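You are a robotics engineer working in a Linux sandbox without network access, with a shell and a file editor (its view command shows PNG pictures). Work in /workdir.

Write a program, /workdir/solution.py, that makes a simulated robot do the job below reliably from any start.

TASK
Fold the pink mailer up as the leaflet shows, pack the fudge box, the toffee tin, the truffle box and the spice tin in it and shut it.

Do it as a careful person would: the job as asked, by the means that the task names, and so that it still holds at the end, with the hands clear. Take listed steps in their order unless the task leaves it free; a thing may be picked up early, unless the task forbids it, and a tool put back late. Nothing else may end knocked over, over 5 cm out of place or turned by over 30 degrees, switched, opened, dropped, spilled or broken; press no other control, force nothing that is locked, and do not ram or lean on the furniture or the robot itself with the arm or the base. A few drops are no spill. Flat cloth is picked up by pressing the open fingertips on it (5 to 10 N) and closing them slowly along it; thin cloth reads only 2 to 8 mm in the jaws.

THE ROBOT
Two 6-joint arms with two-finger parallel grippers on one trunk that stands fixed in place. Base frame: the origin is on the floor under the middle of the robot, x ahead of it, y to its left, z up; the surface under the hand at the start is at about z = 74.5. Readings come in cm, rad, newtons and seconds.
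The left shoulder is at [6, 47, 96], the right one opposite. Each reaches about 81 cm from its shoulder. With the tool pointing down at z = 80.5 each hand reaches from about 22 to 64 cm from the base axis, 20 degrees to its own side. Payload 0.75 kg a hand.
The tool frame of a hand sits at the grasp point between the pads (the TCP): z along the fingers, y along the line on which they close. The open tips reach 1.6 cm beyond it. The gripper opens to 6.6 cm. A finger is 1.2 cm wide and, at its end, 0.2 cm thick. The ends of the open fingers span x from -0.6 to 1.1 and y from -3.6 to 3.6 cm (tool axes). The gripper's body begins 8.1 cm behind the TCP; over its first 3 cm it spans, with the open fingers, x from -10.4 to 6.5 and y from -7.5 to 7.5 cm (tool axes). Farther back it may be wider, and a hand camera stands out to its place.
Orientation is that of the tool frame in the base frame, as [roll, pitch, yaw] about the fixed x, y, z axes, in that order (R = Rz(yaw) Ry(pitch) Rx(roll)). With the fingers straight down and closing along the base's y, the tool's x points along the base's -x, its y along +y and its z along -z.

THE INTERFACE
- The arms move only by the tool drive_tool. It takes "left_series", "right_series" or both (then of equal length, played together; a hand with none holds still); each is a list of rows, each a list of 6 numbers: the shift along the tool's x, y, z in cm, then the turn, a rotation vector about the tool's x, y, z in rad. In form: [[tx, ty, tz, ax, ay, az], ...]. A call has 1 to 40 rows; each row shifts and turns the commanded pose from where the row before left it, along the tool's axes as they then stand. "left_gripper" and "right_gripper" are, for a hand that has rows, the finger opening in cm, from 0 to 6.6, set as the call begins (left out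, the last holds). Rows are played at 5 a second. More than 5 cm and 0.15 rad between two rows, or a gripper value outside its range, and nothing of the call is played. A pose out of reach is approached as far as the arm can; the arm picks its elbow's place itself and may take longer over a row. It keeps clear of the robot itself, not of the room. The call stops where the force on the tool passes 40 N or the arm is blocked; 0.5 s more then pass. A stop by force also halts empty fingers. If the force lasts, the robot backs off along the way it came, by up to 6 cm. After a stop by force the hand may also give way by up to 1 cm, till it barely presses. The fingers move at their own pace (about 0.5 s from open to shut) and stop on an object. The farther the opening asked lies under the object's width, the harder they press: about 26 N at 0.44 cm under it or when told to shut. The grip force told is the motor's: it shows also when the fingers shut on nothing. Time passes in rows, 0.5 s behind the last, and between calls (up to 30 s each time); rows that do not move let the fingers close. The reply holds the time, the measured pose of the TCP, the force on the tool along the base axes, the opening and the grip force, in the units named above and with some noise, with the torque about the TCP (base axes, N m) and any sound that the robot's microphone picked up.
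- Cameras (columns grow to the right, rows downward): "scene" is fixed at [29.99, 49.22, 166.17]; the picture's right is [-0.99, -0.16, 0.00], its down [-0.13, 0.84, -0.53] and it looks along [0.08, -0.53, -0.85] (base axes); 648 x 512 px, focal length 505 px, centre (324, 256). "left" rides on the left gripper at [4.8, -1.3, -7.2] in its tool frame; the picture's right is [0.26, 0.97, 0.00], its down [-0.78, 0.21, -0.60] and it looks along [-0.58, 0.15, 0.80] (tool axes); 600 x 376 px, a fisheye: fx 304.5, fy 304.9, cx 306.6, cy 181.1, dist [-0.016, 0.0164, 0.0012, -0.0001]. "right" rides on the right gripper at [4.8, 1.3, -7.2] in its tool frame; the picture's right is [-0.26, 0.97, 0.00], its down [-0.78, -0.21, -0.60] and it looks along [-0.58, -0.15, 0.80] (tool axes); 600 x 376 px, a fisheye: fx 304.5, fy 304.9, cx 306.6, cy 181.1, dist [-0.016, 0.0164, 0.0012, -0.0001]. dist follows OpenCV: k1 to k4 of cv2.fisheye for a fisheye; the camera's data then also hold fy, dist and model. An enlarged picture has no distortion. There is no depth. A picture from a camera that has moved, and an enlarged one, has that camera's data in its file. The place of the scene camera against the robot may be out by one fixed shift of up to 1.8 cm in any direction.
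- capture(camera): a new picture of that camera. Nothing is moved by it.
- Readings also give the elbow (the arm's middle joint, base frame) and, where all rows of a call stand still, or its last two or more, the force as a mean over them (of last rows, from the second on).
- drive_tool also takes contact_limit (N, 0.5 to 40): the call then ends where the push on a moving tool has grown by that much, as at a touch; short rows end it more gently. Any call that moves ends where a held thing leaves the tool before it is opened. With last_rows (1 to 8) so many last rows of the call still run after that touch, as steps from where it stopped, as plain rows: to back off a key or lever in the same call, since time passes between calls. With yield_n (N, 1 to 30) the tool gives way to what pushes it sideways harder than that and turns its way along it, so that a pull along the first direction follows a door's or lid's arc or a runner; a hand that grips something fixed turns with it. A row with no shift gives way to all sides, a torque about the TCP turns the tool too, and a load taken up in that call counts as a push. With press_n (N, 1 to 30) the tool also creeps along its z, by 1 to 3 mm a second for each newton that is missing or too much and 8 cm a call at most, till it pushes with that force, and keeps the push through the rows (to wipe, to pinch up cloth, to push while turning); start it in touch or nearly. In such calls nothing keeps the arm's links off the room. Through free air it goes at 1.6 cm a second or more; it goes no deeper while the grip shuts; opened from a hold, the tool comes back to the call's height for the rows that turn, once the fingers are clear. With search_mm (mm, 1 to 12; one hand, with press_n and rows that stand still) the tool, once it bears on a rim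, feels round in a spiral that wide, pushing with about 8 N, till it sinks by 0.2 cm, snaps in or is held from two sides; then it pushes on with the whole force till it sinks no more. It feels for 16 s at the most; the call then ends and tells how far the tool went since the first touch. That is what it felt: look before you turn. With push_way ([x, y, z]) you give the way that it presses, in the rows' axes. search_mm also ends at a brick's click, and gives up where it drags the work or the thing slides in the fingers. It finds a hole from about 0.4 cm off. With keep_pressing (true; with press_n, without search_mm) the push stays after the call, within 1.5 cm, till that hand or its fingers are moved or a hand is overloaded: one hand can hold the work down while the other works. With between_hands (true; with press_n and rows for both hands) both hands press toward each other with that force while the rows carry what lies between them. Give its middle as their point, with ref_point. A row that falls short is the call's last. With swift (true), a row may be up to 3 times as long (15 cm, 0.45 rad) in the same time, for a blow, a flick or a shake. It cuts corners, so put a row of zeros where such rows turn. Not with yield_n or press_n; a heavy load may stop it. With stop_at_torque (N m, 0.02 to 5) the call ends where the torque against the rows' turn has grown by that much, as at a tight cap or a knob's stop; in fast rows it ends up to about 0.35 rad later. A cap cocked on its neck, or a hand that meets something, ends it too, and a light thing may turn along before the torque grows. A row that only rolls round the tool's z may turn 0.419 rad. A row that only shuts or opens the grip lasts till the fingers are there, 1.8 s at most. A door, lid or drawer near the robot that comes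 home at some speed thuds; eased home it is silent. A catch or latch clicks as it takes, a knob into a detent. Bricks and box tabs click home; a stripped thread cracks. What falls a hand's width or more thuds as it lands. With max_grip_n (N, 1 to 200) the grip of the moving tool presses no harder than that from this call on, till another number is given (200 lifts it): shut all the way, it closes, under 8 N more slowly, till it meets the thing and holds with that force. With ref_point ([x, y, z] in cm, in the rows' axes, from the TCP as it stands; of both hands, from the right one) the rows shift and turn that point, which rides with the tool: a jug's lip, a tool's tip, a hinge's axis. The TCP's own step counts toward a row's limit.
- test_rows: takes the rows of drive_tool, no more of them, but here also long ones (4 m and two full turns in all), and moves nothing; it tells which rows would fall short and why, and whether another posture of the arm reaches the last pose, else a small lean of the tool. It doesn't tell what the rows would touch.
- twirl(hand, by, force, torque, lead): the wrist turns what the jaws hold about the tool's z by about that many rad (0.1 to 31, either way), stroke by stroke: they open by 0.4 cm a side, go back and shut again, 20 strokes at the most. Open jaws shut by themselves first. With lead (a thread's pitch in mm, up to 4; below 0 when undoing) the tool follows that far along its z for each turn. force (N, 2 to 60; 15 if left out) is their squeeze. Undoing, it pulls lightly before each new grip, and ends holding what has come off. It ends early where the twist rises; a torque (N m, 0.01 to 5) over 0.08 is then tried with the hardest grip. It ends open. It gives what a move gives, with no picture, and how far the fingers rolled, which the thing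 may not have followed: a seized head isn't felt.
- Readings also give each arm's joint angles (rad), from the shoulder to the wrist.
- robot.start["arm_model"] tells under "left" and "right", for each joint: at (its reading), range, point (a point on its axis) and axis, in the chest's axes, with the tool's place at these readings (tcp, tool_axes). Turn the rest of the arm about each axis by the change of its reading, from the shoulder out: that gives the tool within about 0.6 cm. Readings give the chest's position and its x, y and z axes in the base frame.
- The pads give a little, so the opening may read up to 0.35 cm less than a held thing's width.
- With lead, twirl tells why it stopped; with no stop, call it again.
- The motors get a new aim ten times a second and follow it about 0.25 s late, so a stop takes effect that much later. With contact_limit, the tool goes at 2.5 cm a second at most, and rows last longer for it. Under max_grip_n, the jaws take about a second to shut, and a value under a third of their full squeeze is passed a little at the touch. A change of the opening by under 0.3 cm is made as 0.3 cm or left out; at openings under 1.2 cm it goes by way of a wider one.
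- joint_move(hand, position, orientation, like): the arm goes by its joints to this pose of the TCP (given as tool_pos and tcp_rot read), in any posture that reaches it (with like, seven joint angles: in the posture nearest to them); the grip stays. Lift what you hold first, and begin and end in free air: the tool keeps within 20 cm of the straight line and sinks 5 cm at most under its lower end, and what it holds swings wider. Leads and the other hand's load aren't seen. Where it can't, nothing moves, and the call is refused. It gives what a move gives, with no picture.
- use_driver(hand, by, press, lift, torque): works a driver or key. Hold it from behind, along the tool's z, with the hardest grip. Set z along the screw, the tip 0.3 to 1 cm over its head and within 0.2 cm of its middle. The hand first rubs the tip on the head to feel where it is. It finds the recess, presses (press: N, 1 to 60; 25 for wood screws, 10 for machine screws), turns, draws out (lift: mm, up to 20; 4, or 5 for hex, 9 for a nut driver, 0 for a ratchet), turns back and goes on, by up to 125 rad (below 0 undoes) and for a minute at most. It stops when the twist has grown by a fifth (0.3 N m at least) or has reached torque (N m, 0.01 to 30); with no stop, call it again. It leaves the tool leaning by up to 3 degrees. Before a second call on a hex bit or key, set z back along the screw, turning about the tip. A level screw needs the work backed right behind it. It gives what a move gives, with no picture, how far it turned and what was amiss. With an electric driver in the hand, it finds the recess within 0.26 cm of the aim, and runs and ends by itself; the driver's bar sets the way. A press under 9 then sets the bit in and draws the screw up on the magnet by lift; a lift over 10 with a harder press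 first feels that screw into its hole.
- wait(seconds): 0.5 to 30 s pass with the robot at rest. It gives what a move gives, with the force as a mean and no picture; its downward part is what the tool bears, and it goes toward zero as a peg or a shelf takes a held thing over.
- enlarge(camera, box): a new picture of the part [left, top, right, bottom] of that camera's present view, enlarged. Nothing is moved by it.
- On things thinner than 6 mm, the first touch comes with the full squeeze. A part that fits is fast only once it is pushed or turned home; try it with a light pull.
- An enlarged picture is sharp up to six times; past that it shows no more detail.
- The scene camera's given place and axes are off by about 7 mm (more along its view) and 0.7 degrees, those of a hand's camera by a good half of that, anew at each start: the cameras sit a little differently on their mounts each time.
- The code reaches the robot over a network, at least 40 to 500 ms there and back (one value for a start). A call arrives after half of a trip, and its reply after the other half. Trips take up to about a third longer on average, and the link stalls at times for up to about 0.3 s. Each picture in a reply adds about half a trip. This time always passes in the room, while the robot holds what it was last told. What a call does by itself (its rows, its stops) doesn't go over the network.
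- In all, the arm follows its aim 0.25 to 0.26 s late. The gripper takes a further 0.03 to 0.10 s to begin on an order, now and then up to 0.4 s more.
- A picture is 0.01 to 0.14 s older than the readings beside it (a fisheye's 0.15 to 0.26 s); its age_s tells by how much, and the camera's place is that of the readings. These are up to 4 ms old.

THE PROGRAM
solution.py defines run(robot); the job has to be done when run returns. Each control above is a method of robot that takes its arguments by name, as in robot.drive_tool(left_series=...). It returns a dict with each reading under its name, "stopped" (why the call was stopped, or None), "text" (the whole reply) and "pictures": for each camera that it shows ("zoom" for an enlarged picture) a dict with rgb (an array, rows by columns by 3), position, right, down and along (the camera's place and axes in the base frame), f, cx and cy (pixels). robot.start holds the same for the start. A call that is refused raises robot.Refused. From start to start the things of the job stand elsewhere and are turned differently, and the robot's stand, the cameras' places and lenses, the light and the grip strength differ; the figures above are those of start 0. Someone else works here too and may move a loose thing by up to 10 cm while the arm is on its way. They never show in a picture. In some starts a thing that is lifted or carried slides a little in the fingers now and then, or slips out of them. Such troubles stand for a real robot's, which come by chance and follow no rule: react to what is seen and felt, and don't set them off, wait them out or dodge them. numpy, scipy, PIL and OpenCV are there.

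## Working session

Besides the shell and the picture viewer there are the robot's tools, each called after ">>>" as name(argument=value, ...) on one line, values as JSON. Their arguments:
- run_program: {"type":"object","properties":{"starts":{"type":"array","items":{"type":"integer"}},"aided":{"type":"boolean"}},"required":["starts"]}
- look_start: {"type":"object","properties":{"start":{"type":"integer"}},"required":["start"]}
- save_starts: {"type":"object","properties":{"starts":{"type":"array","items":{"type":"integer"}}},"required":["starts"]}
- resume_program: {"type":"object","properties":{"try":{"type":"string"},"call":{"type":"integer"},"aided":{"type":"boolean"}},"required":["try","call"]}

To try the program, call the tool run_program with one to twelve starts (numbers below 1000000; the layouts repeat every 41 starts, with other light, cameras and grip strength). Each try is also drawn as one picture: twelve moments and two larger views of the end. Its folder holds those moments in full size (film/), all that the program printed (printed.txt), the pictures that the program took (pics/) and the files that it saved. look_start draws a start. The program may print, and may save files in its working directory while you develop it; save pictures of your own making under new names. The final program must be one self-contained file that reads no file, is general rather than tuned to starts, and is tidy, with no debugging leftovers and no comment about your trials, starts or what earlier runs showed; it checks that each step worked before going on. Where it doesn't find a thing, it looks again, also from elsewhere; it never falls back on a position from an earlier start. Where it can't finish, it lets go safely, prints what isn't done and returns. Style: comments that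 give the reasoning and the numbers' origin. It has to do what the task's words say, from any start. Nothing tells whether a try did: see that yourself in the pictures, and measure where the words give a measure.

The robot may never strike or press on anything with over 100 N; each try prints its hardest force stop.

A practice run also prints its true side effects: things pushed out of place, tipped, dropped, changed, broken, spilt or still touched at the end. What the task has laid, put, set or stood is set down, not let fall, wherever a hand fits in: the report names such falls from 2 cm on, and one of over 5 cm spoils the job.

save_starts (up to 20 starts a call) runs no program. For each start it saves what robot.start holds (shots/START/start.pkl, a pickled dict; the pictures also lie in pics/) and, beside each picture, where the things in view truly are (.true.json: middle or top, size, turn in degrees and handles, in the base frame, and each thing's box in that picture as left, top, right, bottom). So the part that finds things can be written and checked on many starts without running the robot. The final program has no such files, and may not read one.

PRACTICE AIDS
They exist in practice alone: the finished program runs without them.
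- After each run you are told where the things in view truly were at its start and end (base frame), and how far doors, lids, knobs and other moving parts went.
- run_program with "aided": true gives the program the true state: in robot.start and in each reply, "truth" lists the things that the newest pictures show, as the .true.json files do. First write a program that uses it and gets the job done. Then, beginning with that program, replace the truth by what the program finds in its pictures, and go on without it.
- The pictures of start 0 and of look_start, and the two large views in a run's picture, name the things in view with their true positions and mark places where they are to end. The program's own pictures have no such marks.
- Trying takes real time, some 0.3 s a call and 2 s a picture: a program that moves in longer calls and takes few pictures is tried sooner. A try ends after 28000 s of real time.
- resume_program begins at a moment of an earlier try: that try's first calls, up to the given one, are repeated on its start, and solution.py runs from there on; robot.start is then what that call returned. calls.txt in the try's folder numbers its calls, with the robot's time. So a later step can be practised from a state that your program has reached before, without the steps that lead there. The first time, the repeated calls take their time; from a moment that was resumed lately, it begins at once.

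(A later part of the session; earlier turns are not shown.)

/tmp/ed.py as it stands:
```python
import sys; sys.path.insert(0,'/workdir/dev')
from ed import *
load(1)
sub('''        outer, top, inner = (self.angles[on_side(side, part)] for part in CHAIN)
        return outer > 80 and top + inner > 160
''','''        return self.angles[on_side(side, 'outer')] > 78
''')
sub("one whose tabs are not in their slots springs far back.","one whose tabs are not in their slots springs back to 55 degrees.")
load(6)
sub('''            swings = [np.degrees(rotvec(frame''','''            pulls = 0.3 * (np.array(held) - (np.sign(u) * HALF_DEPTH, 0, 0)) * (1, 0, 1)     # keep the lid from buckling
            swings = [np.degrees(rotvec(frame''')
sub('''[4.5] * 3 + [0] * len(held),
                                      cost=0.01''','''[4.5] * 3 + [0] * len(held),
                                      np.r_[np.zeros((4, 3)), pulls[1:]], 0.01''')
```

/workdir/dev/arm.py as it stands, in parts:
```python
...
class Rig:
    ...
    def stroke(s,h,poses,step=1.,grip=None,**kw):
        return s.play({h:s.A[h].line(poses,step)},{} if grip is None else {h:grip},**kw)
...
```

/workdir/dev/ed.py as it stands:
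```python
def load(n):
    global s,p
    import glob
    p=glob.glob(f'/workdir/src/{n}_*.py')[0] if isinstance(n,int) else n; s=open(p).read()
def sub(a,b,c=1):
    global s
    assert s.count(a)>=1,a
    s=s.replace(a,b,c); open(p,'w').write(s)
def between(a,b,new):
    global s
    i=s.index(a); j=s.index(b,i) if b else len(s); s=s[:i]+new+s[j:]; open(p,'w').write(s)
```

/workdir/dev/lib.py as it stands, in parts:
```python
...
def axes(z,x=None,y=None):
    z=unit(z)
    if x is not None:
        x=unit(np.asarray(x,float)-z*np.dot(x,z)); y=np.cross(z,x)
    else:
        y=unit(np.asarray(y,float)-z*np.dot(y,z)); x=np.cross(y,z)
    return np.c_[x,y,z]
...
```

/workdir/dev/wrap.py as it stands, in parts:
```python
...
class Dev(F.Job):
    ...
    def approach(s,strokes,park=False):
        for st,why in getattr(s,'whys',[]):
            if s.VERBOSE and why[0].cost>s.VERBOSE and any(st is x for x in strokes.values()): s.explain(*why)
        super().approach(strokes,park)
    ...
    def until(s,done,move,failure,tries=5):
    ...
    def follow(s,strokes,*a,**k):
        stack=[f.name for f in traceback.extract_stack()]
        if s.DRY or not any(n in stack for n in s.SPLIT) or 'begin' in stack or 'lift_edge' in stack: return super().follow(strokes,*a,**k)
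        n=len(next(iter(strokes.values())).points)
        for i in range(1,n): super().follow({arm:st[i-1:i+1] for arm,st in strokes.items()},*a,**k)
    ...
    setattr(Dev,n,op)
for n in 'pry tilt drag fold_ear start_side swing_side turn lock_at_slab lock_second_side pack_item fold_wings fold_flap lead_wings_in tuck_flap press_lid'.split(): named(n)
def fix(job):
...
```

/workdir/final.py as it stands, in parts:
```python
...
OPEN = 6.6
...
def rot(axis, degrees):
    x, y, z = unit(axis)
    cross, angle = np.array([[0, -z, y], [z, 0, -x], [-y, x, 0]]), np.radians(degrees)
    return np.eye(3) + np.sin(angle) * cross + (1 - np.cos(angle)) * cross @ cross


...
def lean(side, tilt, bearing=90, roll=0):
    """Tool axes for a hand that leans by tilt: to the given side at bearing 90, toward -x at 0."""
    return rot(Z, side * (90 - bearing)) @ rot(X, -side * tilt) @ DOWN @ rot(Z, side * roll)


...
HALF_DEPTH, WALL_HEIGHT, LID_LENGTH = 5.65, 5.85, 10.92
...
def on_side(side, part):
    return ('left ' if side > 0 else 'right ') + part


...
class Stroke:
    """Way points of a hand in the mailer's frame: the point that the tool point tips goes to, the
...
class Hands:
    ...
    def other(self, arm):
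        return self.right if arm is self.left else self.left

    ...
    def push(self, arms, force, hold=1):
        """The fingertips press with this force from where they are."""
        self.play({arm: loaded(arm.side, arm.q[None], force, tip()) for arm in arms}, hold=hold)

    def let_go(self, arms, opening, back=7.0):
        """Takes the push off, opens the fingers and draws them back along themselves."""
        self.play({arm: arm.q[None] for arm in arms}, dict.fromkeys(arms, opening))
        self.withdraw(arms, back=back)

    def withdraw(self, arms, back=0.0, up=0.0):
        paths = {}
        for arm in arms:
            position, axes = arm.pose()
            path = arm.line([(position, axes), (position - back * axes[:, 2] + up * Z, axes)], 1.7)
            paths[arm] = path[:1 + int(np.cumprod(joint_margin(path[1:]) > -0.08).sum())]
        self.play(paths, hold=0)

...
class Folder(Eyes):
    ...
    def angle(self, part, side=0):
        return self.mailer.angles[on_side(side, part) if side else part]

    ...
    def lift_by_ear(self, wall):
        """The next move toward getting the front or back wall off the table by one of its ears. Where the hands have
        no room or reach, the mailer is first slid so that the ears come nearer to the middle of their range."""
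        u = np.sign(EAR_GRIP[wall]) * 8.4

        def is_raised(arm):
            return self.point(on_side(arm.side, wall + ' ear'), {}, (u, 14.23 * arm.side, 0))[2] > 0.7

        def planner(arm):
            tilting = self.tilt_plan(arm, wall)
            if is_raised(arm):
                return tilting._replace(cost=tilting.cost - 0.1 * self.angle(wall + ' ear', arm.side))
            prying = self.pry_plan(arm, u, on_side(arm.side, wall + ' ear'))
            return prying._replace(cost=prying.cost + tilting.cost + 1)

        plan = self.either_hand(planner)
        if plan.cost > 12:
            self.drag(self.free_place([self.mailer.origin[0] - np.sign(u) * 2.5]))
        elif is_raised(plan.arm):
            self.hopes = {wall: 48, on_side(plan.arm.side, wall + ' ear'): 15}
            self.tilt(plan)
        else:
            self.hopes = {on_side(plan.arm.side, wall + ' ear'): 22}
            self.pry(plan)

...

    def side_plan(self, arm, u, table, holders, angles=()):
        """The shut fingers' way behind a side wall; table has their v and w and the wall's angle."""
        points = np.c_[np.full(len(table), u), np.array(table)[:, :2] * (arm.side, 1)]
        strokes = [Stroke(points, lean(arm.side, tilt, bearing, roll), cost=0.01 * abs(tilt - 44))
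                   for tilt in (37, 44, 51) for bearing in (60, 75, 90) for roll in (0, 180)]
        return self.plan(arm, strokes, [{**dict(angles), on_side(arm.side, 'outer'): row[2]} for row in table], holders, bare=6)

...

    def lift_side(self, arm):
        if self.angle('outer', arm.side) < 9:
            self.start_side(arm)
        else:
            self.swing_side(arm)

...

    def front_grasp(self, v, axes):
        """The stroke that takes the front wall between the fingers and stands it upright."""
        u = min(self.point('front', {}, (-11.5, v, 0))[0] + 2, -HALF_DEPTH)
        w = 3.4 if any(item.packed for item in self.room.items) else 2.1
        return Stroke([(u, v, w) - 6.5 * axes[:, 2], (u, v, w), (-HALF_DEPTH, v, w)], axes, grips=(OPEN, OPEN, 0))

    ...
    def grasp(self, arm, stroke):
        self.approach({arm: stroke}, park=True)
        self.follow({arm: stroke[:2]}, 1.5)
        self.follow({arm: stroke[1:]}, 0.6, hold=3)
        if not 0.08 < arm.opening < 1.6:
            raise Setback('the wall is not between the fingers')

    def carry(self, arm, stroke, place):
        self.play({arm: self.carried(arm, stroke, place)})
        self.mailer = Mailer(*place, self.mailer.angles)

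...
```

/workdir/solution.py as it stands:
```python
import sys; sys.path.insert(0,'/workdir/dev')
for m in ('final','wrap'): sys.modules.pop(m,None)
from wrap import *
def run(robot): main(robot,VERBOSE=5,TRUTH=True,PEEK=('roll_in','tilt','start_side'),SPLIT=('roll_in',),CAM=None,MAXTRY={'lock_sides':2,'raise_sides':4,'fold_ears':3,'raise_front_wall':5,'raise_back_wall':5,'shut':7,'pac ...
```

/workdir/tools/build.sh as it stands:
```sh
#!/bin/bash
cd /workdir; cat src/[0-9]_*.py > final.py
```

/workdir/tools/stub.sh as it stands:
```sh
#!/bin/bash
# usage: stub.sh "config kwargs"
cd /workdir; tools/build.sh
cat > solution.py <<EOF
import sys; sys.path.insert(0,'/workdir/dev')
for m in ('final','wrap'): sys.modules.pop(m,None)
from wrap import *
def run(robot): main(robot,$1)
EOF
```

```bash
cd /workdir; for k in 0 7; do echo == $k; awk '/ 2[2-9][0-9] t/{exit} {print}' runs/134_start$k/printed.txt | cut -c1-170; done
```

```text
== 0
calibrated 20 33.1 [34.2 -7.8  0. ] [33.8,-8.0,-1] 
   [ 0.5  0.1 -0.1  0.1  0.4 -0.4] [-0.3  0.1  0.6] lag [[-1, -9, -5, -13, 0, 5], [2, 21, 1, -3, 7, 7]]
   [ 1.9 -0.2 -0.  -3.2 -2.3 -1.3] [-0.3 -0.3 -0.1] lag [[0, -14, -10, 0, -4, -4], [3, 22, 7, 2, 8, 2]]
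scan 4 [-0.   0.4] [-0.2  0.3] [1.2 0.3] [0.5 0.7]
pry 0 l1.2 l0.3 r2.2 r0.3:  46 t81 [33.9,-8.0,-1]  | 0.61  
pry 1 l1.2 l0.4 r2.2 r0.3:  66 t121 [33.8,-8.5,-2] LB=5 | 0.58  VIS LB=-0/5
pry 2 l1.2 l0.3 r2.4 r0.3:  86 t162 [33.7,-9.0,-3] LB=25 | 0.58  
     88 follow r[  1.9 -17.5   0.7]g0.0 [33.7,-9.0,-3] 
     89 push r[  1.7 -17.5   0.7]g0.0 [33.6,-9.0,-3] 
     90 follow l[ 9.1 11.   2.1]g4.5 [33.4,-9.1,-3] 
     91 follow l[ 9.3 10.6  2.2]g0.2 [33.5,-9.1,-4] LB=45
     93 follow l[ 6.2 11.   3.7]g0.2 [33.6,-9.2,-5 TILT1] RO=-4
     94 let_go l[ 6.  11.1  3.5]g3.5 [33.6,-9.2,-5] LB=10
tilt 3 l1.2 r2.7 r0.3:  99 t194 [33.4,-9.2,-4] back=52~ LB=3 | 0.68 [0.5 0.3 0.2] 
drag 0:  106 t212 [36.0,-1.2,-1] back=47~ | 0.76 [0.5 0.2 0.8] 
pry 0 l1.1 l0.2 r1.0 r0.2:  126 t252 [36.0,-1.1,-1] RF=28 | 0.69  
     128 follow l[2.9 3.1 0.3]g0.0 [36.0,-1.1,-1] 
     129 push l[2.9 3.1 0.3]g0.0 [36.0,-1.1,-1] 
     130 follow r[ -8.4 -11.1   2.1]g4.5 [36.0,-1.0,-1] 
     131 follow r[ -8.4 -10.9   2. ]g0.2 [36.0,-1.0,-1] RF=44
     132 follow r[ -5.9 -11.3   2.9]g0.2 [35.9,-0.9,-1] front=63 RF=25
     133 let_go r[ -5.9 -11.4   2.8]g3.5 [35.9,-0.9,-1] front=59 RF=7
tilt 1 l1.1 l0.2 r1.0:  138 t284 [35.9,-1.0,-1] front=58 RF=7 | 0.66  
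fold_ear 0 l0.5:  146 t309 [35.9,-1.1,-1] LB=79 | 0.68  
fold_ear 0 l0.5:  154 t332 [36.0,-1.3,-2] front=48 LF=80 | 0.74  
fold_ear 0 r0.5:  162 t357 [36.0,-1.2,-1] RB=83 | 0.72  
fold_ear 0 r0.5:  170 t381 [36.0,-1.1,-2] RF=84 | 0.76  
     172 follow r[-7.7 -0.3  2. ]g6.6 [36.0,-1.1,-2] 
     173 follow r[-5.9  0.3  2.6]g0.2 [35.9,-0.5,-2] front=90
     175 follow r[-5.3 -0.2  4.7]g0.2 [36.3,-1.1,-1 TILT10] front=80
     176 follow l[-1.1 21.   0.4]g0.0 [36.7,-1.6,-2 TILT10] front=80
     177 follow r[-5.9 -0.8  2.4]g0.2 [36.4,-1.7,-2] front=75 LT=5 LI=5
     178 push r[-5.9 -0.8  2.4]g0.2 [36.4,-1.7,-2] front=74 LT=5 LI=5
     179 follow l[-1.3 23.8  6.2]g0.0 [36.4,-1.7,-2] front=73 LO=16
     181 carry r[-6.8  0.4  2.4]g0.2 [35.6,-0.3,-1] front=74 LO=16
     182 let_go r[-5.9 -0.4  2.2]g6.6 [35.5,-0.2,-1] front=59 LO=16
start_side 0 l0.8:  186 t415 [35.5,-0.2,-1] front=59 LO=16 | 0.74  
swing_side 1 l1.3:  194 t438 [35.2,-1.4,-7] front=44 back=38 LO=61 LI=-65 LB=85~ LF=86 RF=64 | 0.36  VIS front=62/44 LO=76/61 LI=-0/-65 LF=73/86 RB=88/82 RF=91/64
     196 follow l[-8.  -0.1  2.1]g6.6 [35.2,-1.4,-7] 
     197 follow l[-5.9 -0.4  2.7]g0.2 [34.9,-1.6,-7] front=90
     199 follow l[-5.3  0.3  4.8]g0.2 [35.4,-1.0,-7 TILT10] front=80
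     200 follow r[ -1.3 -20.9   0.4]g0.0 [35.9,-0.6,-8 TILT9] front=81
     201 follow l[-5.6  0.7  2.6]g0.2 [35.8,-0.7,-8] front=76 back=41 RT=5 RI=5
     202 push l[-5.7  0.7  2.6]g0.2 [35.8,-0.7,-8] front=74 back=41 RT=5 RI=5
     203 follow r[ -1.6 -23.9   6. ]g0.0 [35.8,-0.6,-8] front=74 back=41 RO=13 RT=8
     205 carry l[-6.  -0.   2.6]g0.2 [35.6,-0.8,-3] front=73 back=41 RO=13 RT=8
     206 let_go l[-5.8 -0.6  2.6]g6.6 [35.6,-0.8,-3] front=59 back=41 RO=13 RT=8
start_side 0 r1.2:  210 t476 [35.6,-0.8,-3] front=59 RO=13 RT=8 | 0.66  
swing_side 1 r1.3:  218 t498 [35.4,0.2,-6] front=45 LF=71 RO=58 RT=15 RF=84 | 0.55  VIS front=50/45 LF=79/71 RO=66/58 RT=0/15 RF=74/84
== 7
calibrated 19 29.6 [ 27.4 -14.    5.4] [27.9,-13.7,5] 
   [ 0.4  0.3 -0.2 -1.9  1.2  1.9] [-0.4 -0.4  0.3] lag [[0, -16, -4, 0, -4, -2], [2, 18, 9, 7, 4, -2]]
   [ 0.9  0.2 -0.1 -2.4  1.5 -1.1] [-0.4  0.3  0.8] lag [[-1, -10, -6, 7, -4, -11], [1, 21, 5, 7, 6, 0]]
scan 8 [-0.5 -0.4] [-0.5 -0.1] [-0.6  0. ] [-0.6 -0.1]
pry 0 l1.3 l0.2 r8.1 r0.4:  51 t85 [28.0,-13.8,5] LB=21 | 0.79 [-0.5 -0.1  0.1] 
     53 follow r[  2.1 -17.4   0.5]g0.0 [28.0,-13.8,5] 
     54 push r[  2.1 -17.4   0.5]g0.0 [28.0,-13.8,5] 
     55 follow l[ 8.7 10.8  2.1]g4.5 [28.0,-13.8,5] 
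     56 follow l[ 8.8 10.6  2. ]g0.2 [28.1,-13.8,5] LB=46
     58 follow l[ 6.1 11.   3.4]g0.2 [28.1,-13.8,5 TILT1] back=62 LB=25
     59 let_go l[ 6.1 10.8  3.6]g3.5 [28.1,-13.8,5] back=58 LB=9
tilt 1 l1.3 r8.5 r0.4:  64 t114 [28.1,-13.8,5] back=52~ LB=3 | 0.76  
drag 0:  71 t130 [36.3,-6.7,10] back=46~ | 0.83  
pry 0 l4.9 l0.2 r1.0 r0.3:  91 t165 [36.3,-6.7,10] RF=26 | 0.80  
     93 follow l[3.  3.1 0.2]g0.0 [36.3,-6.7,10] 
     94 push l[3.  3.1 0.2]g0.0 [36.3,-6.7,10] 
     95 follow r[ -8.4 -11.    2.2]g4.5 [36.3,-6.7,10] 
     96 follow r[ -8.3 -11.    2.1]g0.2 [36.3,-6.7,10] RF=45
     98 follow r[ -5.9 -11.3   2.9]g0.2 [36.2,-6.5,10 TILT1] front=60 RF=25
     99 let_go r[ -6.1 -11.3   2.9]g3.5 [36.2,-6.5,10] front=60 RF=6
tilt 1 l4.9 l0.3 r1.0:  104 t196 [36.2,-6.5,10] front=59 RF=4 | 0.77 [-0.5 -0.3 -0.5] 
fold_ear 0 l0.8:  112 t219 [36.8,-6.7,6] LB=74 | 0.77 [-0.6 -0.4  0. ] 
fold_ear 0 l0.7:  120 t243 [36.8,-6.8,6] front=49 LF=82 | 0.77 [-0.5 -0.3 -0.3] 
fold_ear 0 r0.5:  128 t271 [36.8,-6.8,6] RB=82 | 0.80 [-0.7 -0.3  0.4] 
fold_ear 0 r0.5:  136 t294 [36.9,-6.8,6] RF=80 | 0.79 [-0.5 -0.2 -0.1] 
     138 follow r[-7.2 -0.2  2. ]g6.6 [36.9,-6.8,6] 
     139 follow r[-5.6 -0.   2.3]g0.2 [37.0,-6.6,6] front=89
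     141 follow r[-5.1 -0.1  5.2]g0.2 [37.4,-6.7,6 TILT14] front=75
     142 follow l[-1.4 20.9  0.3]g0.0 [37.7,-7.0,6 TILT14] front=75
     143 follow r[-5.9 -0.5  2.3]g0.2 [37.3,-7.1,5] front=75 LO=6 LT=4 LI=3
     144 push r[-6.  -0.6  2.2]g0.2 [37.3,-7.2,5] front=74 LO=5 LT=4 LI=3
     145 follow l[-1.6 23.7  6.1]g0.0 [37.3,-7.2,5] front=74 LO=17
     147 carry r[-6.7  0.4  2.3]g0.2 [36.4,-5.9,9] front=73 LO=17
     148 let_go r[-5.5 -0.6  2.3]g6.6 [36.4,-5.8,9] front=59 LO=17
start_side 0 l0.9:  152 t327 [36.4,-5.8,9] front=59 LO=17 | 0.82 [-0.5 -0.4 -0.2] 
swing_side 1 l1.4:  160 t348 [36.5,-6.3,9] front=50 LO=55 LI=-29 | 0.73 [-0.5 -0.3 -0.2] VIS LI=0/-29
     162 follow l[-7.6  0.1  2.1]g6.6 [36.5,-6.3,9] 
     163 follow l[-5.9 -0.3  2.8]g0.2 [36.5,-6.6,9] front=88 LF=86
     165 follow l[-5.4  0.1  4.5]g0.2 [36.8,-6.1,8 TILT8] front=82
     166 follow r[ -1.2 -21.    0.4]g0.0 [36.9,-5.8,9 TILT8] front=82
     167 follow l[-5.9  0.3  2.6]g0.2 [37.1,-5.8,9] front=74 RT=4 RI=4
     168 push l[-5.9  0.3  2.6]g0.2 [37.1,-5.8,9] front=74 RT=4 RI=4
     169 follow r[ -1.5 -23.9   6. ]g0.0 [37.1,-5.8,9] front=73 RO=15 RT=7
     171 carry l[-6.2  0.2  2.6]g0.2 [36.9,-6.0,9] front=72 RO=15 RT=7
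     172 let_go l[-5.6 -0.5  2.7]g6.6 [36.9,-6.0,9] front=59 RO=15 RT=7
start_side 0 r1.2:  176 t382 [36.9,-6.0,9] front=59 RO=15 RT=7 | 0.79 [-0.5 -0.3 -0.4] 
swing_side 1 r1.4:  184 t404 [36.9,-5.9,9] front=51 RO=54 RT=13 RI=6 | 0.70 [-0.8 -0.4  0.4] VIS RO=60/54 RT=0/13
turn 0:  193 t432 [35.6,-0.2,179] front=59 LI=-35 RO=48 | 0.73 [-0.5 -0.2 -0.4] 
 199 t444 [25.4,0.3,180 TILT1] LI=-35 | 0.68 [-0.7 -0.2  0.3] 
     201 follow r[-0.5 14.2  3.6]g1.6 [25.6,0.6,179 TILT4] LO=91 LT=-8 LI=-108 LB=92 LF=105
     202 follow r[-0.5 12.1  4.7]g1.6 [25.6,0.3,179 TILT14] LO=90 LT=-10 LI=-138 LB=90 LF=91
     203 follow r[-0.5 11.   5.3]g1.6 [25.6,0.2,178 TILT18] LO=90 LT=-21 LI=-140 LB=90 LF=90
     204 carry l[-5.1 -5.3  3.1]g0.2 [24.9,-0.1,181 TILT20] front=92 LO=90 LT=-26 LI=-140 LB=90 LF=90 RF=88
     205 push l[-6.3 -5.4  3.1]g0.2 [24.6,-0.1,182 TILT20] front=92 LO=90 LT=-26 LI=-140 LB=90 LF=90 RF=88
     206 push l[-5.7 -5.6  3.1]g0.2 [24.2,-0.1,184 TILT20] front=92 LO=90 LT=-25 LI=-140 LB=90 LF=90
     207 follow r[-0.7 10.2  6.6]g1.6 [23.5,0.3,180 TILT23] front=92 LO=90 LT=-26 LI=-140 LB=90 LF=90
     208 follow r[-0.5  9.   5.8]g1.6 [23.5,0.3,180 TILT24] front=92 LO=83 LT=-42 LI=-140 LB=88 LF=90
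     209 follow r[-0.2  9.5  4.1]g1.7 [23.3,0.3,180 TILT23] front=92 LO=58 LT=-34 LI=-140 LB=85 LF=90
     210 follow r[0.  8.8 5.4]g3.5 [23.2,0.6,179 TILT27] front=92 LO=83 LT=-42 LI=-140 LB=88 LF=89
   NOTE 211
turn 0 r0.5: Trying again: stopped in row 4 (right hand): the force on the tool passed its limit at 40 N (the readings are from after the stop); the commanded pose is now
```

```bash
cd /workdir; tools/stub.sh "VERBOSE=0.1,TRUTH=True,PEEK=('swing_side',),SPLIT=('swing_side',),CAM='scene',LOOKS=1,FORCES=True"
```

```text
(no output)
```

>>> resume_program(try="134_start7", call=152, aided=true)

```text
start 7: the program ran to its end; ended at 357 s after 29 calls; force stops 0; side effects: none; picture: runs/135_start7/film.png
truly, at the start (base frame, cm): pink mailer middle [27.9, -13.7, 74.6], turned -85.0 degrees; fudge box middle [49.9, 16.1, 76.3], turned -15.0 degrees; pink mailer inside top [28.3, -13.7, 74.8], turned -85.0 degrees; toffee tin middle [52.9, 24.6, 76.3], turned -26.0 degrees; truffle box middle [34.6, -45.2, 76.3], turned -108.0 degrees; spice tin middle [42.9, -48.5, 76.3], turned -119.0 degrees; pink mailer right inner wall middle [29.7, -32.3, 74.6], turned to 0.0 degrees (shut 90.0, open 0.0); pink mailer right wall top middle [29.4, -29.1, 74.6], turned to 0.0 degrees (shut 90.0, open 0.0); pink mailer right outer wall middle [29.1, -25.9, 74.6], turned to -0.0 degrees (shut 90.0, open 0.0); pink mailer right back ear middle [37.4, -24.3, 74.6], turned to 0.0 degrees (shut 90.0, open 0.0); pink mailer left back ear middle [35.2, -1.5, 74.6], turned to 0.0 degrees (shut 90.0, open 0.0); pink mailer left wall top middle [26.4, 1.7, 74.6], turned to 0.0 degrees (shut 90.0, open 0.0); pink mailer left inner wall middle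 [26.1, 4.9, 74.6], turned to 0.0 degrees (shut 90.0, open 0.0); pink mailer left outer wall middle [26.8, -1.5, 74.6], turned to -0.0 degrees (shut 90.0, open 0.0); pink mailer left lid wing middle [43.9, -1.8, 74.6], turned to 0.0 degrees (shut 90.0, open 0.0); pink mailer right front ear middle [20.7, -25.9, 74.6], turned to -0.0 degrees (shut 90.0, open 0.0)
truly, at the end (base frame, cm): pink mailer middle [36.4, -6.3, 74.6], turned -81.0 degrees; fudge box middle [49.9, 16.1, 76.3], turned -15.0 degrees; pink mailer inside top [36.8, -6.2, 74.8], turned -81.0 degrees; toffee tin middle [52.9, 24.6, 76.3], turned -26.0 degrees; truffle box middle [34.6, -45.2, 76.3], turned -108.0 degrees; spice tin middle [42.9, -48.5, 76.3], turned -119.0 degrees; pink mailer left front ear middle [29.3, 1.9, 78.4], turned to 85.3 degrees (shut 90.0, open 0.0); pink mailer left inner wall middle [34.2, 8.7, 81.4], turned to -36.3 degrees (shut 90.0, open 0.0); pink mailer right back ear middle [44.1, -14.5, 78.3], turned to 82.0 degrees (shut 90.0, open 0.0); pink mailer left wall top middle [34.6, 5.9, 80.0], turned to -1.1 degrees (shut 90.0, open 0.0); pink mailer right front ear middle [32.1, -16.5, 78.3], turned to 80.2 degrees (shut 90.0, open 0.0); pink mailer left outer wall middle [34.8, 4.4, 77.2], turned to 60.7 degrees (shut 90.0, open 0.0); pink mailer right lid wing middle [52.5, -14.3, 81.6], turned to -0.5 degrees (shut 90.0, open 0.0); pink mailer back wall middle [44.3, -5.1, 76.4], turned to 38.1 degrees (shut 90.0, open 0.0); pink mailer lid middle [50.8, -4.1, 81.6], turned to -0.2 degrees (shut 90.0, open 0.0); pink mailer right outer wall middle [38.3, -18.4, 74.7], turned to 0.2 degrees (shut 90.0, open 0.0)
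truly, parts that move: pink mailer right inner wall turns from 90 (shut) to 0 (open) degrees: 0 at the start, 0 to 1 on the way, 0.1 at the end; pink mailer right wall top turns from 90 (shut) to 0 (open) degrees: 0 at the start, -0.3 to 0.7 on the way, -0.1 at the end; pink mailer right outer wall turns from 90 (shut) to 0 (open) degrees: -0 at the start, -2.3 to 0.2 on the way, 0.2 at the end; pink mailer right back ear turns from 90 (shut) to 0 (open) degrees: 0 at the start, 0 to 82.3 on the way, 82 at the end; pink mailer left back ear turns from 90 (shut) to 0 (open) degrees: 0 at the start, 0 to 142.2 on the way, 76.5 at the end; pink mailer left wall top turns from 90 (shut) to 0 (open) degrees: 0 at the start, -14.5 to 3.7 on the way, -1.1 at the end; pink mailer left inner wall turns from 90 (shut) to 0 (open) degrees: 0 at the start, -89.1 to 3.3 on the way, -36.3 at the end; pink mailer left outer wall turns from 90 (shut) to 0 (open) degrees: -0 at the start, -0 to 120.4 on the way, 60.7 at the end
resumed 152 0.008 raise_sides [35.9,-6.2,9] front=60 back=44 LO=18 LB=75 LF=81 RB=83 RF=81
    ? left card -0.7@4/7 fixed 7.0@2/39 joint 2.9@4/5 other 6.7@7/0 hold [ 0.  -3.   0.3] [0.2]
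     155 follow r[ 0.1 -3.1  0.4]g0.0 [36.4,-5.8,9]  rF[ 5.  4. 17.] lag[ -1 -34 -21  -5  -6   4]
     157 push r[ 0.1 -3.1  0.4]g0.0 [36.4,-5.8,9]  rF[ 4.  9. 24.] lag[  4 -47 -29   3 -12   7]
     159 follow l[ 0.2 19.6  0.5]g0.0 [36.4,-6.2,9] LO=29 LT=-14 LI=-14 lF[-6. 16.  9.] lag[ 14 -18   8  28   6 -19]
     161 follow l[ 0.2 16.7  0.4]g0.0 [36.4,-6.2,9] LO=60 LT=-14 LI=-71 lF[-7. 10.  6.] lag[  7 -19   8   7   1 -12]
     163 follow l[ 0.2 15.5  1.1]g0.0 [36.4,-6.2,9] LO=72 LT=-13 LI=-84 lF[ 2.  4. -7.] lag[  6  19   6   8   0 -10]
     165 follow l[ 0.2 14.3  2.6]g0.0 [36.4,-6.2,9] LO=86 LT=-12 LI=-86 LB=87 LF=87 lF[ 0.  4. -6.] lag[ 6 18  7  3  3 -4]
     167 follow l[ 0.2 12.5  3.9]g0.0 [36.4,-6.2,9] LO=103 LT=-10 LI=-89 LB=108 LF=116 lF[-1.  3. -5.] lag[ 7 17 10  4 -2 -7]
     169 follow l[-0.2  9.4  5. ]g0.0 [36.4,-6.2,9] front=55 LO=115 LT=-3 LI=-70 LB=132 LF=153 lF[-12.  11.   7.] lag[ -1 -22   7   2   1  -1]
     171 follow l[0.3 6.8 3.9]g0.0 [36.4,-6.2,9] front=47 back=39 LO=120 LI=-45 LB=142 LF=156 lF[-7. 16.  8.] lag[  7 -24  14  -5   3   3]
     173 follow l[-0.3 10.   4.2]g0.0 [36.4,-6.2,9] front=45 back=38 LO=89 LI=-31 LB=89 LF=89 lF[ 5. -7. -9.] lag[ -4  23  -7   8  -3 -14]
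     175 follow l[-0.2 13.4  3.9]g0.0 [36.4,-6.2,9] front=45 back=38 LO=74 LI=-32 LF=85 lF[ 8. -9. -8.] lag[ -6  18  -8   9  -3 -14]
     177 follow l[-0.2 19.8  5.1]g0.0 [36.4,-6.2,9] front=45 back=38 LO=61 LI=-36 lF[ 7. -8. -8.] lag[-9 12 -5 -7 -7 -3]
swing_side 0 l1.4:  181 t356 [36.4,-6.3,9] front=45 back=38 LO=61 LI=-36 | 0.70 [-0.5 -0.2 -0.4] VIS LI=0/-36 LF=80/85
```

```bash
cd /workdir; ls runs/135_start7/pics | grep -i zoom | head -20; cat tools/mont.py | head -30
```

```text
190_zoom.json
190_zoom.png
192_zoom.json
192_zoom.png
194_zoom.json
194_zoom.png
196_zoom.json
196_zoom.png
198_zoom.json
198_zoom.png
200_zoom.json
200_zoom.png
202_zoom.json
202_zoom.png
204_zoom.json
204_zoom.png
206_zoom.json
206_zoom.png
208_zoom.json
208_zoom.png
import sys, cv2, numpy as np, glob, os
# usage: mont.py run cols scale patterns...   (run: 'last' or number)
run=sys.argv[1]; cols=int(sys.argv[2]); sc=float(sys.argv[3])
ds=sorted(glob.glob('/workdir/runs/*'))
d=ds[-1] if run=='last' else [x for x in ds if os.path.basename(x).startswith(run)][-1]
fs=[]
for p in sys.argv[4:]: fs+=sorted(glob.glob(f'{d}/pics/{p}*.png')) or sorted(glob.glob(f'{d}/{p}*.png'))
ims=[]
for f in fs:
    a=cv2.imread(f); a=cv2.resize(a,None,fx=sc,fy=sc,interpolation=cv2.INTER_AREA if sc<1 else cv2.INTER_CUBIC)
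    cv2.putText(a,os.path.basename(f)[:-4],(3,14),0,.5,(0,255,0),1); ims.append(a)
rows=[]
for k in range(0,len(ims),cols):
    r=ims[k:k+cols]; h=max(a.shape[0] for a in r)
    rows.append(np.hstack([np.pad(a,((0,h-a.shape[0]),(0,0),(0,0))) for a in r]))
w=max(r.shape[1] for r in rows)
cv2.imwrite('/workdir/pics/a.png',np.vstack([np.pad(r,((0,0),(0,w-r.shape[1]),(0,0))) for r in rows]))
print(d,len(ims))
```

```bash
cd /workdir; tools/py tools/mont.py 135 3 0.7 192_zoom 194_zoom 196_zoom 200_zoom 202_zoom 204_zoom
```

```text
/workdir/runs/135_start7 6
```

View /workdir/pics/a.png

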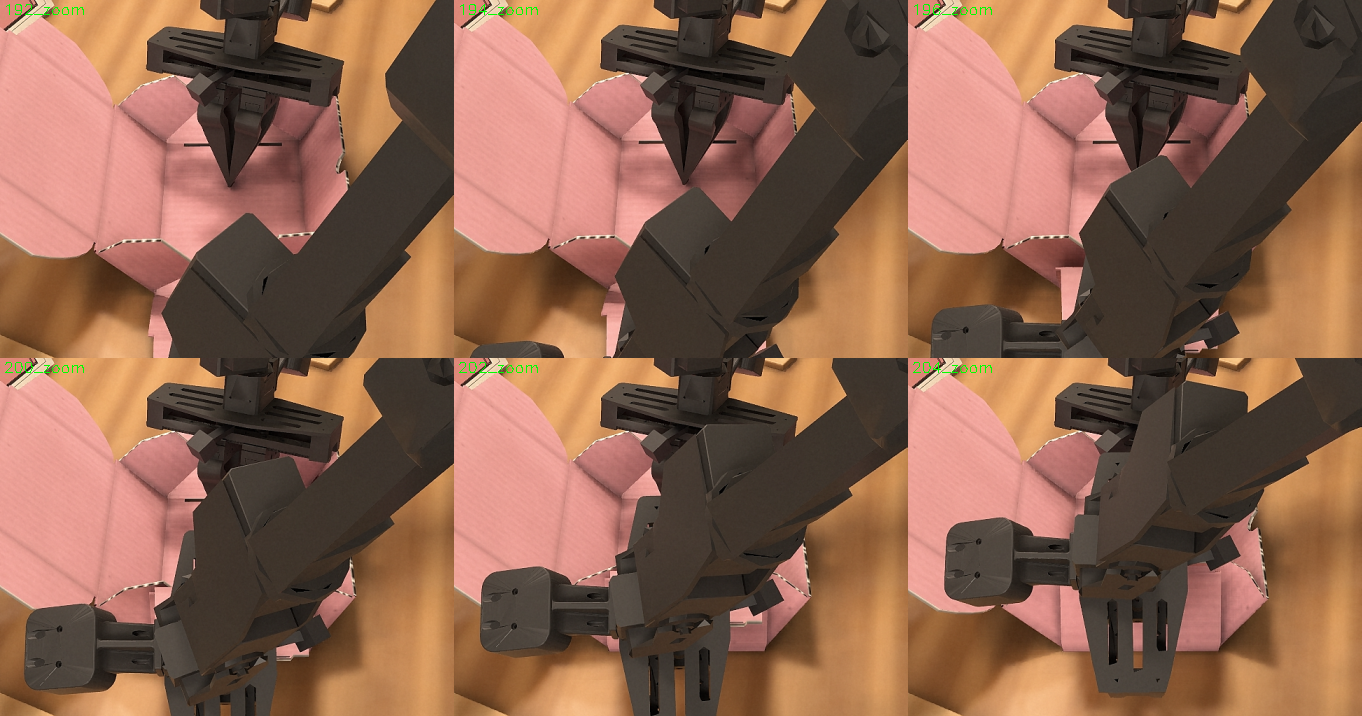

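```bash
cd /workdir; cat > /tmp/w/e.py <<'EOF'
from ed import *
load(6)
between("    def side_plan(self","    def front_grasp(self",'''    def side_plan(self, arm, slant):
        """The shut fingers' way behind a side wall, and the other hand's hold on the slanted front wall.

        The fingertips lift near the rim, which would jam on the fingers if they went farther under a flat wall.
        Once the wall is steep they slide down past its inner creases, which are not to bend yet, and push it over.
        """
        now = self.angle('outer', arm.side)
        table = np.array([      # the fingertips' v and w, and the wall's angle
            (24, 2.5, 0), (23, 0.5, 0), (20.3, 0.5, 4), (19.7, 2.9, 18), (18.7, 5.5, 32), (17, 7.8, 46), (14.7, 9.5, 58), (12.4, 10.3, 70),
            (11.3, 7.5, 74), (10.3, 4.8, 79), (9, 4.9, 95), (7.1, 4.4, 115), (10, 4.6, 85), (13.5, 4.2, 62), (20, 5, 53)])
        points = np.c_[np.full(len(table), -1), table[:, :2] * (arm.side, 1)]
        strokes = [Stroke(points, lean(arm.side, tilt, bearing, roll), cost=0.01 * abs(tilt - 44))
                   for tilt in (37, 44, 51) for bearing in (60, 75, 90) for roll in (0, 180)]
        holds = [Stroke([(-HALF_DEPTH, -arm.side * v, 0) + 2.1 * slant @ Z], slant @ lean(-arm.side, tilt, 90, roll), cost=0.004 * tilt + 0.03 * v)
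                 for v in (0, 2) for tilt in (5, 15, 25) for roll in (90, -90)]
        return self.plan(arm, strokes, [{'front': 75, on_side(arm.side, 'outer'): max(angle, now)} for angle in table[:, 2]], holds, bare=6)

    def lift_side(self, arm):
        """To let the fingers under a side wall, the other hand rocks the tray on its back crease by some 15 degrees.
        It then lets the front wall lean, whose ear would else pin the side wall down, and at last draws back the
        tray, which creeps away when let go."""
        holder, slant = self.other(arm), rot(Y, -15)
        plan = self.side_plan(arm, slant)
        upright, foot = slant.T @ plan.holder.axes[0], plan.holder.points[0] - 2.1 * slant @ Z
        rock = Stroke(foot + [2.1 * Z, (0.1, 0, 3.9), (0.55, 0, 5.6), 2.1 * slant @ Z], [upright] * 3 + [slant @ upright])
        self.hopes = {'front': self.angle('front'), on_side(arm.side, 'outer'): 53}
        self.grasp(holder, self.front_grasp(foot[1], upright))
        self.approach({arm: plan.stroke})
        self.follow({holder: rock[:3]})
        self.follow({arm: plan.stroke[:3]}, 0.8)
        self.follow({holder: rock[2:]}, 0.8, hold=0)
        self.push([holder], -7 * Z, hold=0)
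        self.follow({arm: plan.stroke[2:]}, 1)
        self.withdraw([arm], back=4)
        self.carry(holder, plan.holder, self.place - 1.2 * X)
        self.let_go([holder], OPEN)

    def raise_sides(self):
        """They have to stay steep: once front and back wall stand, the ears pin a flat wall down, whereas a steep
        one pushes them in."""
        for arm in self.arms:
            self.until(lambda: self.angle('outer', arm.side) > 38, lambda: self.lift_side(arm), 'a side wall does not come up')

''')
sub("{wall: 48, on_side(plan.arm.side, wall + ' ear'): 15}","{wall: 54, on_side(plan.arm.side, wall + ' ear'): 5}")
load('/workdir/dev/wrap.py')
sub("start_side swing_side","lift_side")
EOF
tools/py /tmp/w/e.py; tools/stub.sh "VERBOSE=0.1,TRUTH=True,PEEK=('lift_side','roll_in'),SPLIT=('roll_in',),CAM=None,MAXTRY={'lock_sides':1,'raise_sides':2,'shut':7,'pack':3}"; STOP=lock_sides tools/py tools/dry.py 7 | cut -c1-600
```

```text
== 7
pry 0 l1.2 l0.2 r8.1 r0.3: tilt 1 l1.2 r8.1 r0.4: drag 0: pry 0 l1.4 l0.2 r1.0 r0.3: tilt 1 l1.4 l0.3 r1.0: fold_ear 0 l0.7: fold_ear 0 l0.6: fold_ear 0 r0.5: fold_ear 0 r0.5: lift_side 0 l1.3: lift_side 0 r1.8: END 117 304.6
 cpu 27
```

>>> resume_program(try="134_start7", call=136, aided=true)

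```text
start 7: the program ran to its end; ended at 532 s after 113 calls; force stops 0; side effects: none; picture: runs/136_start7/film.png
truly, at the start (base frame, cm): pink mailer middle [27.9, -13.7, 74.6], turned -85.0 degrees; fudge box middle [49.9, 16.1, 76.3], turned -15.0 degrees; pink mailer inside top [28.3, -13.7, 74.8], turned -85.0 degrees; toffee tin middle [52.9, 24.6, 76.3], turned -26.0 degrees; truffle box middle [34.6, -45.2, 76.3], turned -108.0 degrees; spice tin middle [42.9, -48.5, 76.3], turned -119.0 degrees; pink mailer right inner wall middle [29.7, -32.3, 74.6], turned to 0.0 degrees (shut 90.0, open 0.0); pink mailer right wall top middle [29.4, -29.1, 74.6], turned to 0.0 degrees (shut 90.0, open 0.0); pink mailer right outer wall middle [29.1, -25.9, 74.6], turned to -0.0 degrees (shut 90.0, open 0.0); pink mailer right back ear middle [37.4, -24.3, 74.6], turned to 0.0 degrees (shut 90.0, open 0.0); pink mailer left back ear middle [35.2, -1.5, 74.6], turned to 0.0 degrees (shut 90.0, open 0.0); pink mailer left wall top middle [26.4, 1.7, 74.6], turned to 0.0 degrees (shut 90.0, open 0.0); pink mailer left inner wall middle [26.1, 4.9, 74.6], turned to 0.0 degrees (shut 90.0, open 0.0); pink mailer left outer wall middle [26.8, -1.5, 74.6], turned to -0.0 degrees (shut 90.0, open 0.0); pink mailer left lid wing middle [43.9, -1.8, 74.6], turned to 0.0 degrees (shut 90.0, open 0.0); pink mailer right front ear middle [20.7, -25.9, 74.6], turned to -0.0 degrees (shut 90.0, open 0.0)
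truly, at the end (base frame, cm): pink mailer middle [33.3, 0.1, 74.6], turned 90.0 degrees; fudge box middle [49.9, 16.1, 76.3], turned -15.0 degrees; pink mailer inside top [32.9, 0.1, 74.8], turned 90.0 degrees; toffee tin middle [52.9, 24.6, 76.3], turned -26.0 degrees; truffle box middle [34.6, -45.2, 76.3], turned -108.0 degrees; spice tin middle [42.9, -48.5, 76.3], turned -119.0 degrees; pink mailer right lid wing middle [26.3, 10.5, 86.0], turned to 0.4 degrees (shut 90.0, open 0.0); pink mailer right inner wall middle [33.3, 10.3, 81.0], turned to 61.6 degrees (shut 90.0, open 0.0); pink mailer right wall top middle [33.3, 13.0, 79.5], turned to 44.5 degrees (shut 90.0, open 0.0); pink mailer tuck flap middle [25.4, 0.1, 93.8], turned to -0.0 degrees (shut 90.0, open 0.0); pink mailer right outer wall middle [33.3, 11.3, 76.9], turned to 51.6 degrees (shut 90.0, open 0.0); pink mailer right back ear middle [29.8, 9.4, 77.7], turned to 83.4 degrees (shut 90.0, open 0.0); pink mailer left lid wing middle [26.3, -10.2, 86.0], turned to 1.2 degrees (shut 90.0, open 0.0); pink mailer right front ear middle [36.9, 9.4, 77.7], turned to 83.8 degrees (shut 90.0, open 0.0); pink mailer lid middle [26.3, 0.1, 85.9], turned to 0.9 degrees (shut 90.0, open 0.0); pink mailer left wall top middle [33.3, -8.9, 80.6], turned to 69.7 degrees (shut 90.0, open 0.0)
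truly, parts that move: pink mailer right inner wall turns from 90 (shut) to 0 (open) degrees: 0 at the start, 0 to 109.7 on the way, 61.6 at the end; pink mailer right wall top turns from 90 (shut) to 0 (open) degrees: 0 at the start, -0.3 to 81.8 on the way, 44.5 at the end; pink mailer right outer wall turns from 90 (shut) to 0 (open) degrees: -0 at the start, -2.3 to 96 on the way, 51.6 at the end; pink mailer right back ear turns from 90 (shut) to 0 (open) degrees: 0 at the start, 0 to 150.3 on the way, 83.4 at the end; pink mailer left back ear turns from 90 (shut) to 0 (open) degrees: 0 at the start, 0 to 90.1 on the way, 89.5 at the end; pink mailer left wall top turns from 90 (shut) to 0 (open) degrees: 0 at the start, -0.4 to 99.6 on the way, 69.7 at the end; pink mailer left inner wall turns from 90 (shut) to 0 (open) degrees: 0 at the start, -0.3 to 110.4 on the way, 108.7 at the end; pink mailer left outer wall turns from 90 (shut) to 0 (open) degrees: -0 at the start, -0 to 90.4 on the way, 89.8 at the end
=90 LT=99 LI=49 LB=90 LF=90 RB=86
     202 follow r[1.6 7.9 1.3]g2.9 [23.2,0.8,180] LO=90 LT=99 LI=59 LB=90 LF=90 RB=86
     203 follow r[1.6 8.6 1.5]g1.7 [23.2,0.7,180] LO=89 LT=77 LI=93 LB=90 LF=90 RB=86
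     204 set_grip r[1.5 8.9 1.5]g0.8 [23.3,0.8,180] LO=90 LT=71 LI=109 LB=90 LF=90 RB=85
     205 let_go r[1.4 9.  1.5]g4.0 [23.3,0.8,180] LO=90 LT=70 LI=109 LB=90 LF=90 RB=85
 208 t449 [23.3,0.8,180] LO=90 LT=70 LI=109 LB=90 | 0.75 [-0.5 -0.4  0.1] VIS LO=96/90 LT=-1/70 LI=-4/109 LB=83/90
turn 0 r0.5 r0.1:  218 t476 [33.2,0.5,180] front=83 back=82 LT=70 LI=107 RF=81 | 0.71 [-0.6 -0.2 -0.1] VIS LT=49/70 LI=123/107
 224 t488 [33.2,0.5,180] LT=70 LI=110 | 0.69 [-0.5 -0.5 -0.3] VIS LT=91/70 LI=92/110
    ? left card 1.6@8/42 fixed 5.9@1/39 joint 4.7@12/2 other 1.3@11/0 None
     226 follow l[ -0.4 -13.6   4. ]g1.7 [33.2,0.5,180] LT=70 LI=110 RO=59
     227 follow l[ -0.4 -11.6   4.6]g1.7 [33.2,0.5,180] LT=70 LI=110 RO=76 RB=87 RF=87
     228 follow l[ -0.3 -10.5   5.3]g1.7 [33.2,0.5,180] LT=70 LI=110 RO=87 RB=89 RF=89
     229 follow l[ -0.2 -10.    6.5]g1.7 [33.2,0.5,180 TILT2] LT=72 LI=108 RO=90 RB=90 RF=90
     230 follow l[-0.6 -9.2  5.9]g1.6 [33.4,0.3,179] LT=72 LI=108 RO=95 RT=11 RB=147 RF=146
     231 follow l[-0.7 -9.2  5.6]g1.9 [33.4,0.3,179] LT=72 LI=108 RO=96 RT=15 RB=150 RF=150
     232 follow l[-0.2 -9.   5.5]g3.5 [33.2,-0.2,181 TILT1] LT=72 LI=108 RO=96 RT=30 RB=150 RF=151
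     233 follow l[ 1.4 -7.5  5.3]g3.7 [33.1,-0.3,182] LT=71 LI=109 RO=92 RT=78 RI=8 RB=107 RF=107
     234 follow l[ 1.4 -7.1  4.9]g3.7 [33.1,-0.3,182] LT=71 LI=109 RO=92 RT=75 RI=34 RB=102 RF=102
     235 follow l[ 1.5 -7.1  3.6]g3.8 [33.1,-0.3,182] LT=71 LI=109 RO=89 RT=82 RI=52 RB=91 RF=91
     236 follow l[ 1.5 -7.5  3.2]g3.1 [33.1,-0.3,182] LT=71 LI=109 RO=88 RT=82 RI=67 RB=89 RF=89
     237 follow l[ 1.5 -7.3  1.2]g3.1 [33.1,-0.3,182] LT=71 LI=109 RO=89 RT=80 RI=79 RB=89 RF=89
   NOTE 238 stopped in row 3 (left hand): the held thing left the tool; the comman
     239 follow l[ 1.6 -8.7  1.1]g0.8 [33.0,0.1,181] LT=71 LI=109 RO=90 RT=70 RI=110 RB=90 RF=90
     240 set_grip l[ 1.6 -8.8  1.1]g0.8 [32.9,0.3,181] LT=71 LI=109 RO=90 RT=70 RI=110 RB=90 RF=90
     241 let_go l[ 1.5 -8.6  1.2]g4.0 [33.0,0.2,181] LT=71 LI=109 RO=89 RT=67 RI=94 RB=89 RF=89
 244 t521 [33.3,0.1,180] LT=71 LI=109 RO=52 RT=44 RI=62 | 0.66 [-0.6 -0.2 -0.6] VIS LT=91/71 LI=91/109 RI=75/62
lock_second_side 0 l1.0:  249 t531 [33.3,0.1,180] LT=70 LI=109 | 0.65 [-0.5 -0.2 -0.4] VIS LT=89/70 LI=90/109
ABORT
```

```bash
cd /workdir; awk '/ 208 t/{exit} {print}' runs/136_start7/printed.txt | cut -c1-170; grep -n -i "click\|sound\|hear" runs/136_start7/printed.txt | head
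```

```text
resumed 136 0.008 raise_sides [36.4,-7.0,6] front=52 back=45 LB=75 LF=82 RB=83 RF=81
     138 follow r[-7.2 -0.2  2. ]g6.6 [36.9,-6.8,6] 
     139 follow r[-5.5 -0.   2.3]g0.2 [37.1,-6.6,6] front=89
    ? left card 0.9@13/19 fixed 6.9@2/39 joint 3.5@11/5 other 5.8@11/0 hold [-6.2  0.   2. ] [0.8]
     141 follow r[-5.1 -0.3  5.1]g0.2 [37.4,-6.8,6 TILT14] front=76
     142 follow l[-1.1 20.7  0.4]g0.0 [37.7,-7.0,6 TILT14] front=76
     143 follow r[-5.8 -0.5  2.3]g0.2 [37.4,-7.1,6] front=75 LO=5 LT=4 LI=3
     144 push r[-5.8 -0.5  2.2]g0.2 [37.4,-7.1,6] front=74 LO=5 LT=4 LI=3
     146 follow l[-1.3 19.8  5. ]g0.0 [37.6,-7.2,5] front=73 LO=48
     148 carry r[-6.7  0.5  2.2]g0.2 [36.5,-5.9,8] front=73 LO=47
     149 let_go r[-5.4 -0.6  2.3]g6.6 [36.5,-5.9,8] front=59 LO=47
lift_side 0 l1.2:  153 t333 [36.5,-5.9,8] front=59 LO=47 | 0.75 [-0.5 -0.3  0. ] 
     155 follow l[-6.6  0.1  1.9]g6.6 [36.5,-5.9,8] 
     156 follow l[-5.9 -0.1  2.1]g0.2 [36.5,-6.2,7] front=88
    ? right card 0.9@13/7 fixed 1.1@1/31 joint 7.4@11/5 other 4.7@11/0 hold [-6.2  0.   2. ] [1.]
     158 follow l[-5.3  0.2  4.7]g0.2 [36.8,-5.8,7 TILT13] front=76
     159 follow r[ -0.8 -20.7   0.6]g0.0 [36.9,-5.6,8 TILT13] front=76
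     160 follow l[-6.   0.3  2. ]g0.2 [36.8,-5.6,8] front=74 RO=3 RT=4 RI=4
     161 push l[-6.   0.3  2. ]g0.2 [36.8,-5.6,8] front=74 RO=3 RT=4 RI=4
     163 follow r[ -1.  -20.    4.9]g0.0 [36.8,-5.6,8] front=72 RO=47
     165 carry l[-6.7  0.1  2.1]g0.2 [36.2,-5.7,9] front=73 RO=47
     166 let_go l[-6.   0.1  2. ]g6.6 [36.2,-5.7,9] RO=47
lift_side 0 r1.6:  170 t371 [36.2,-5.7,9] RO=47 | 0.74 [-0.5 -0.4 -0. ] 
turn 0:  179 t397 [35.3,0.0,180] back=50 RO=42 | 0.69 [-0.6 -0.2 -0.9] 
 185 t411 [25.2,0.5,180 TILT1]  | 0.70 [-0.7 -0.2  0.1] 
    ? right card 2.2@1/28 fixed 4.8@11/14 joint 6.2@12/2 other 2.7@11/0 None
     187 follow r[-0.8 13.7  4. ]g1.7 [25.2,0.5,180 TILT1] LO=58 LB=80
     188 follow r[-0.7 11.8  4.9]g1.7 [25.2,0.5,180 TILT1] LO=75 LB=85 LF=88
     189 follow r[-0.8 10.6  5.7]g1.7 [25.2,0.5,180 TILT1] LO=88 LB=89 LF=89
     190 carry l[-4.5 -5.3  1.8]g0.2 [24.0,0.5,180] LO=88 LB=89 LF=89
     191 push l[-5.5 -5.2  1.8]g0.2 [23.6,0.5,180] LO=89 LB=89 LF=89
     192 push l[-5.1 -5.3  1.8]g0.2 [23.2,0.6,180] LO=89 LB=89 LF=89 RB=86
     193 follow r[-1.  10.   6.9]g1.7 [23.2,0.6,180] LO=90 LT=7 LI=4 LB=90 LF=90 RB=86
     194 follow r[-1.   9.   6.3]g1.8 [23.2,0.6,180] LO=90 LT=46 LI=9 LB=90 LF=90 RB=86
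     195 follow r[-0.9  9.   5.2]g1.9 [23.2,0.6,180] LO=90 LT=99 LI=8 LB=90 LF=90 RB=86
     196 follow r[-0.   8.3  5.8]g3.7 [23.2,0.6,180] LO=90 LT=66 LB=90 LF=90 RB=86 RF=87
     197 follow r[0.4 7.9 5.3]g3.8 [23.2,0.7,180] LO=90 LT=86 LI=5 LB=90 LF=90 RB=86 RF=87
     198 follow r[0.5 7.6 4.6]g3.8 [23.2,0.7,180] LO=90 LT=99 LI=12 LB=90 LF=90 RB=86 RF=87
     199 follow r[0.8 7.5 3.5]g3.8 [23.2,0.7,180] LO=90 LT=100 LI=31 LB=90 LF=90 RB=86 RF=87
   NOTE 200 stopped in row 2 (right hand): the held thing left the tool; the comma
     201 follow r[1.5 7.9 2.8]g3.0 [23.2,0.7,180] LO=90 LT=99 LI=49 LB=90 LF=90 RB=86
     202 follow r[1.6 7.9 1.3]g2.9 [23.2,0.8,180] LO=90 LT=99 LI=59 LB=90 LF=90 RB=86
     203 follow r[1.6 8.6 1.5]g1.7 [23.2,0.7,180] LO=89 LT=77 LI=93 LB=90 LF=90 RB=86
     204 set_grip r[1.5 8.9 1.5]g0.8 [23.3,0.8,180] LO=90 LT=71 LI=109 LB=90 LF=90 RB=85
     205 let_go r[1.4 9.  1.5]g4.0 [23.3,0.8,180] LO=90 LT=70 LI=109 LB=90 LF=90 RB=85
```

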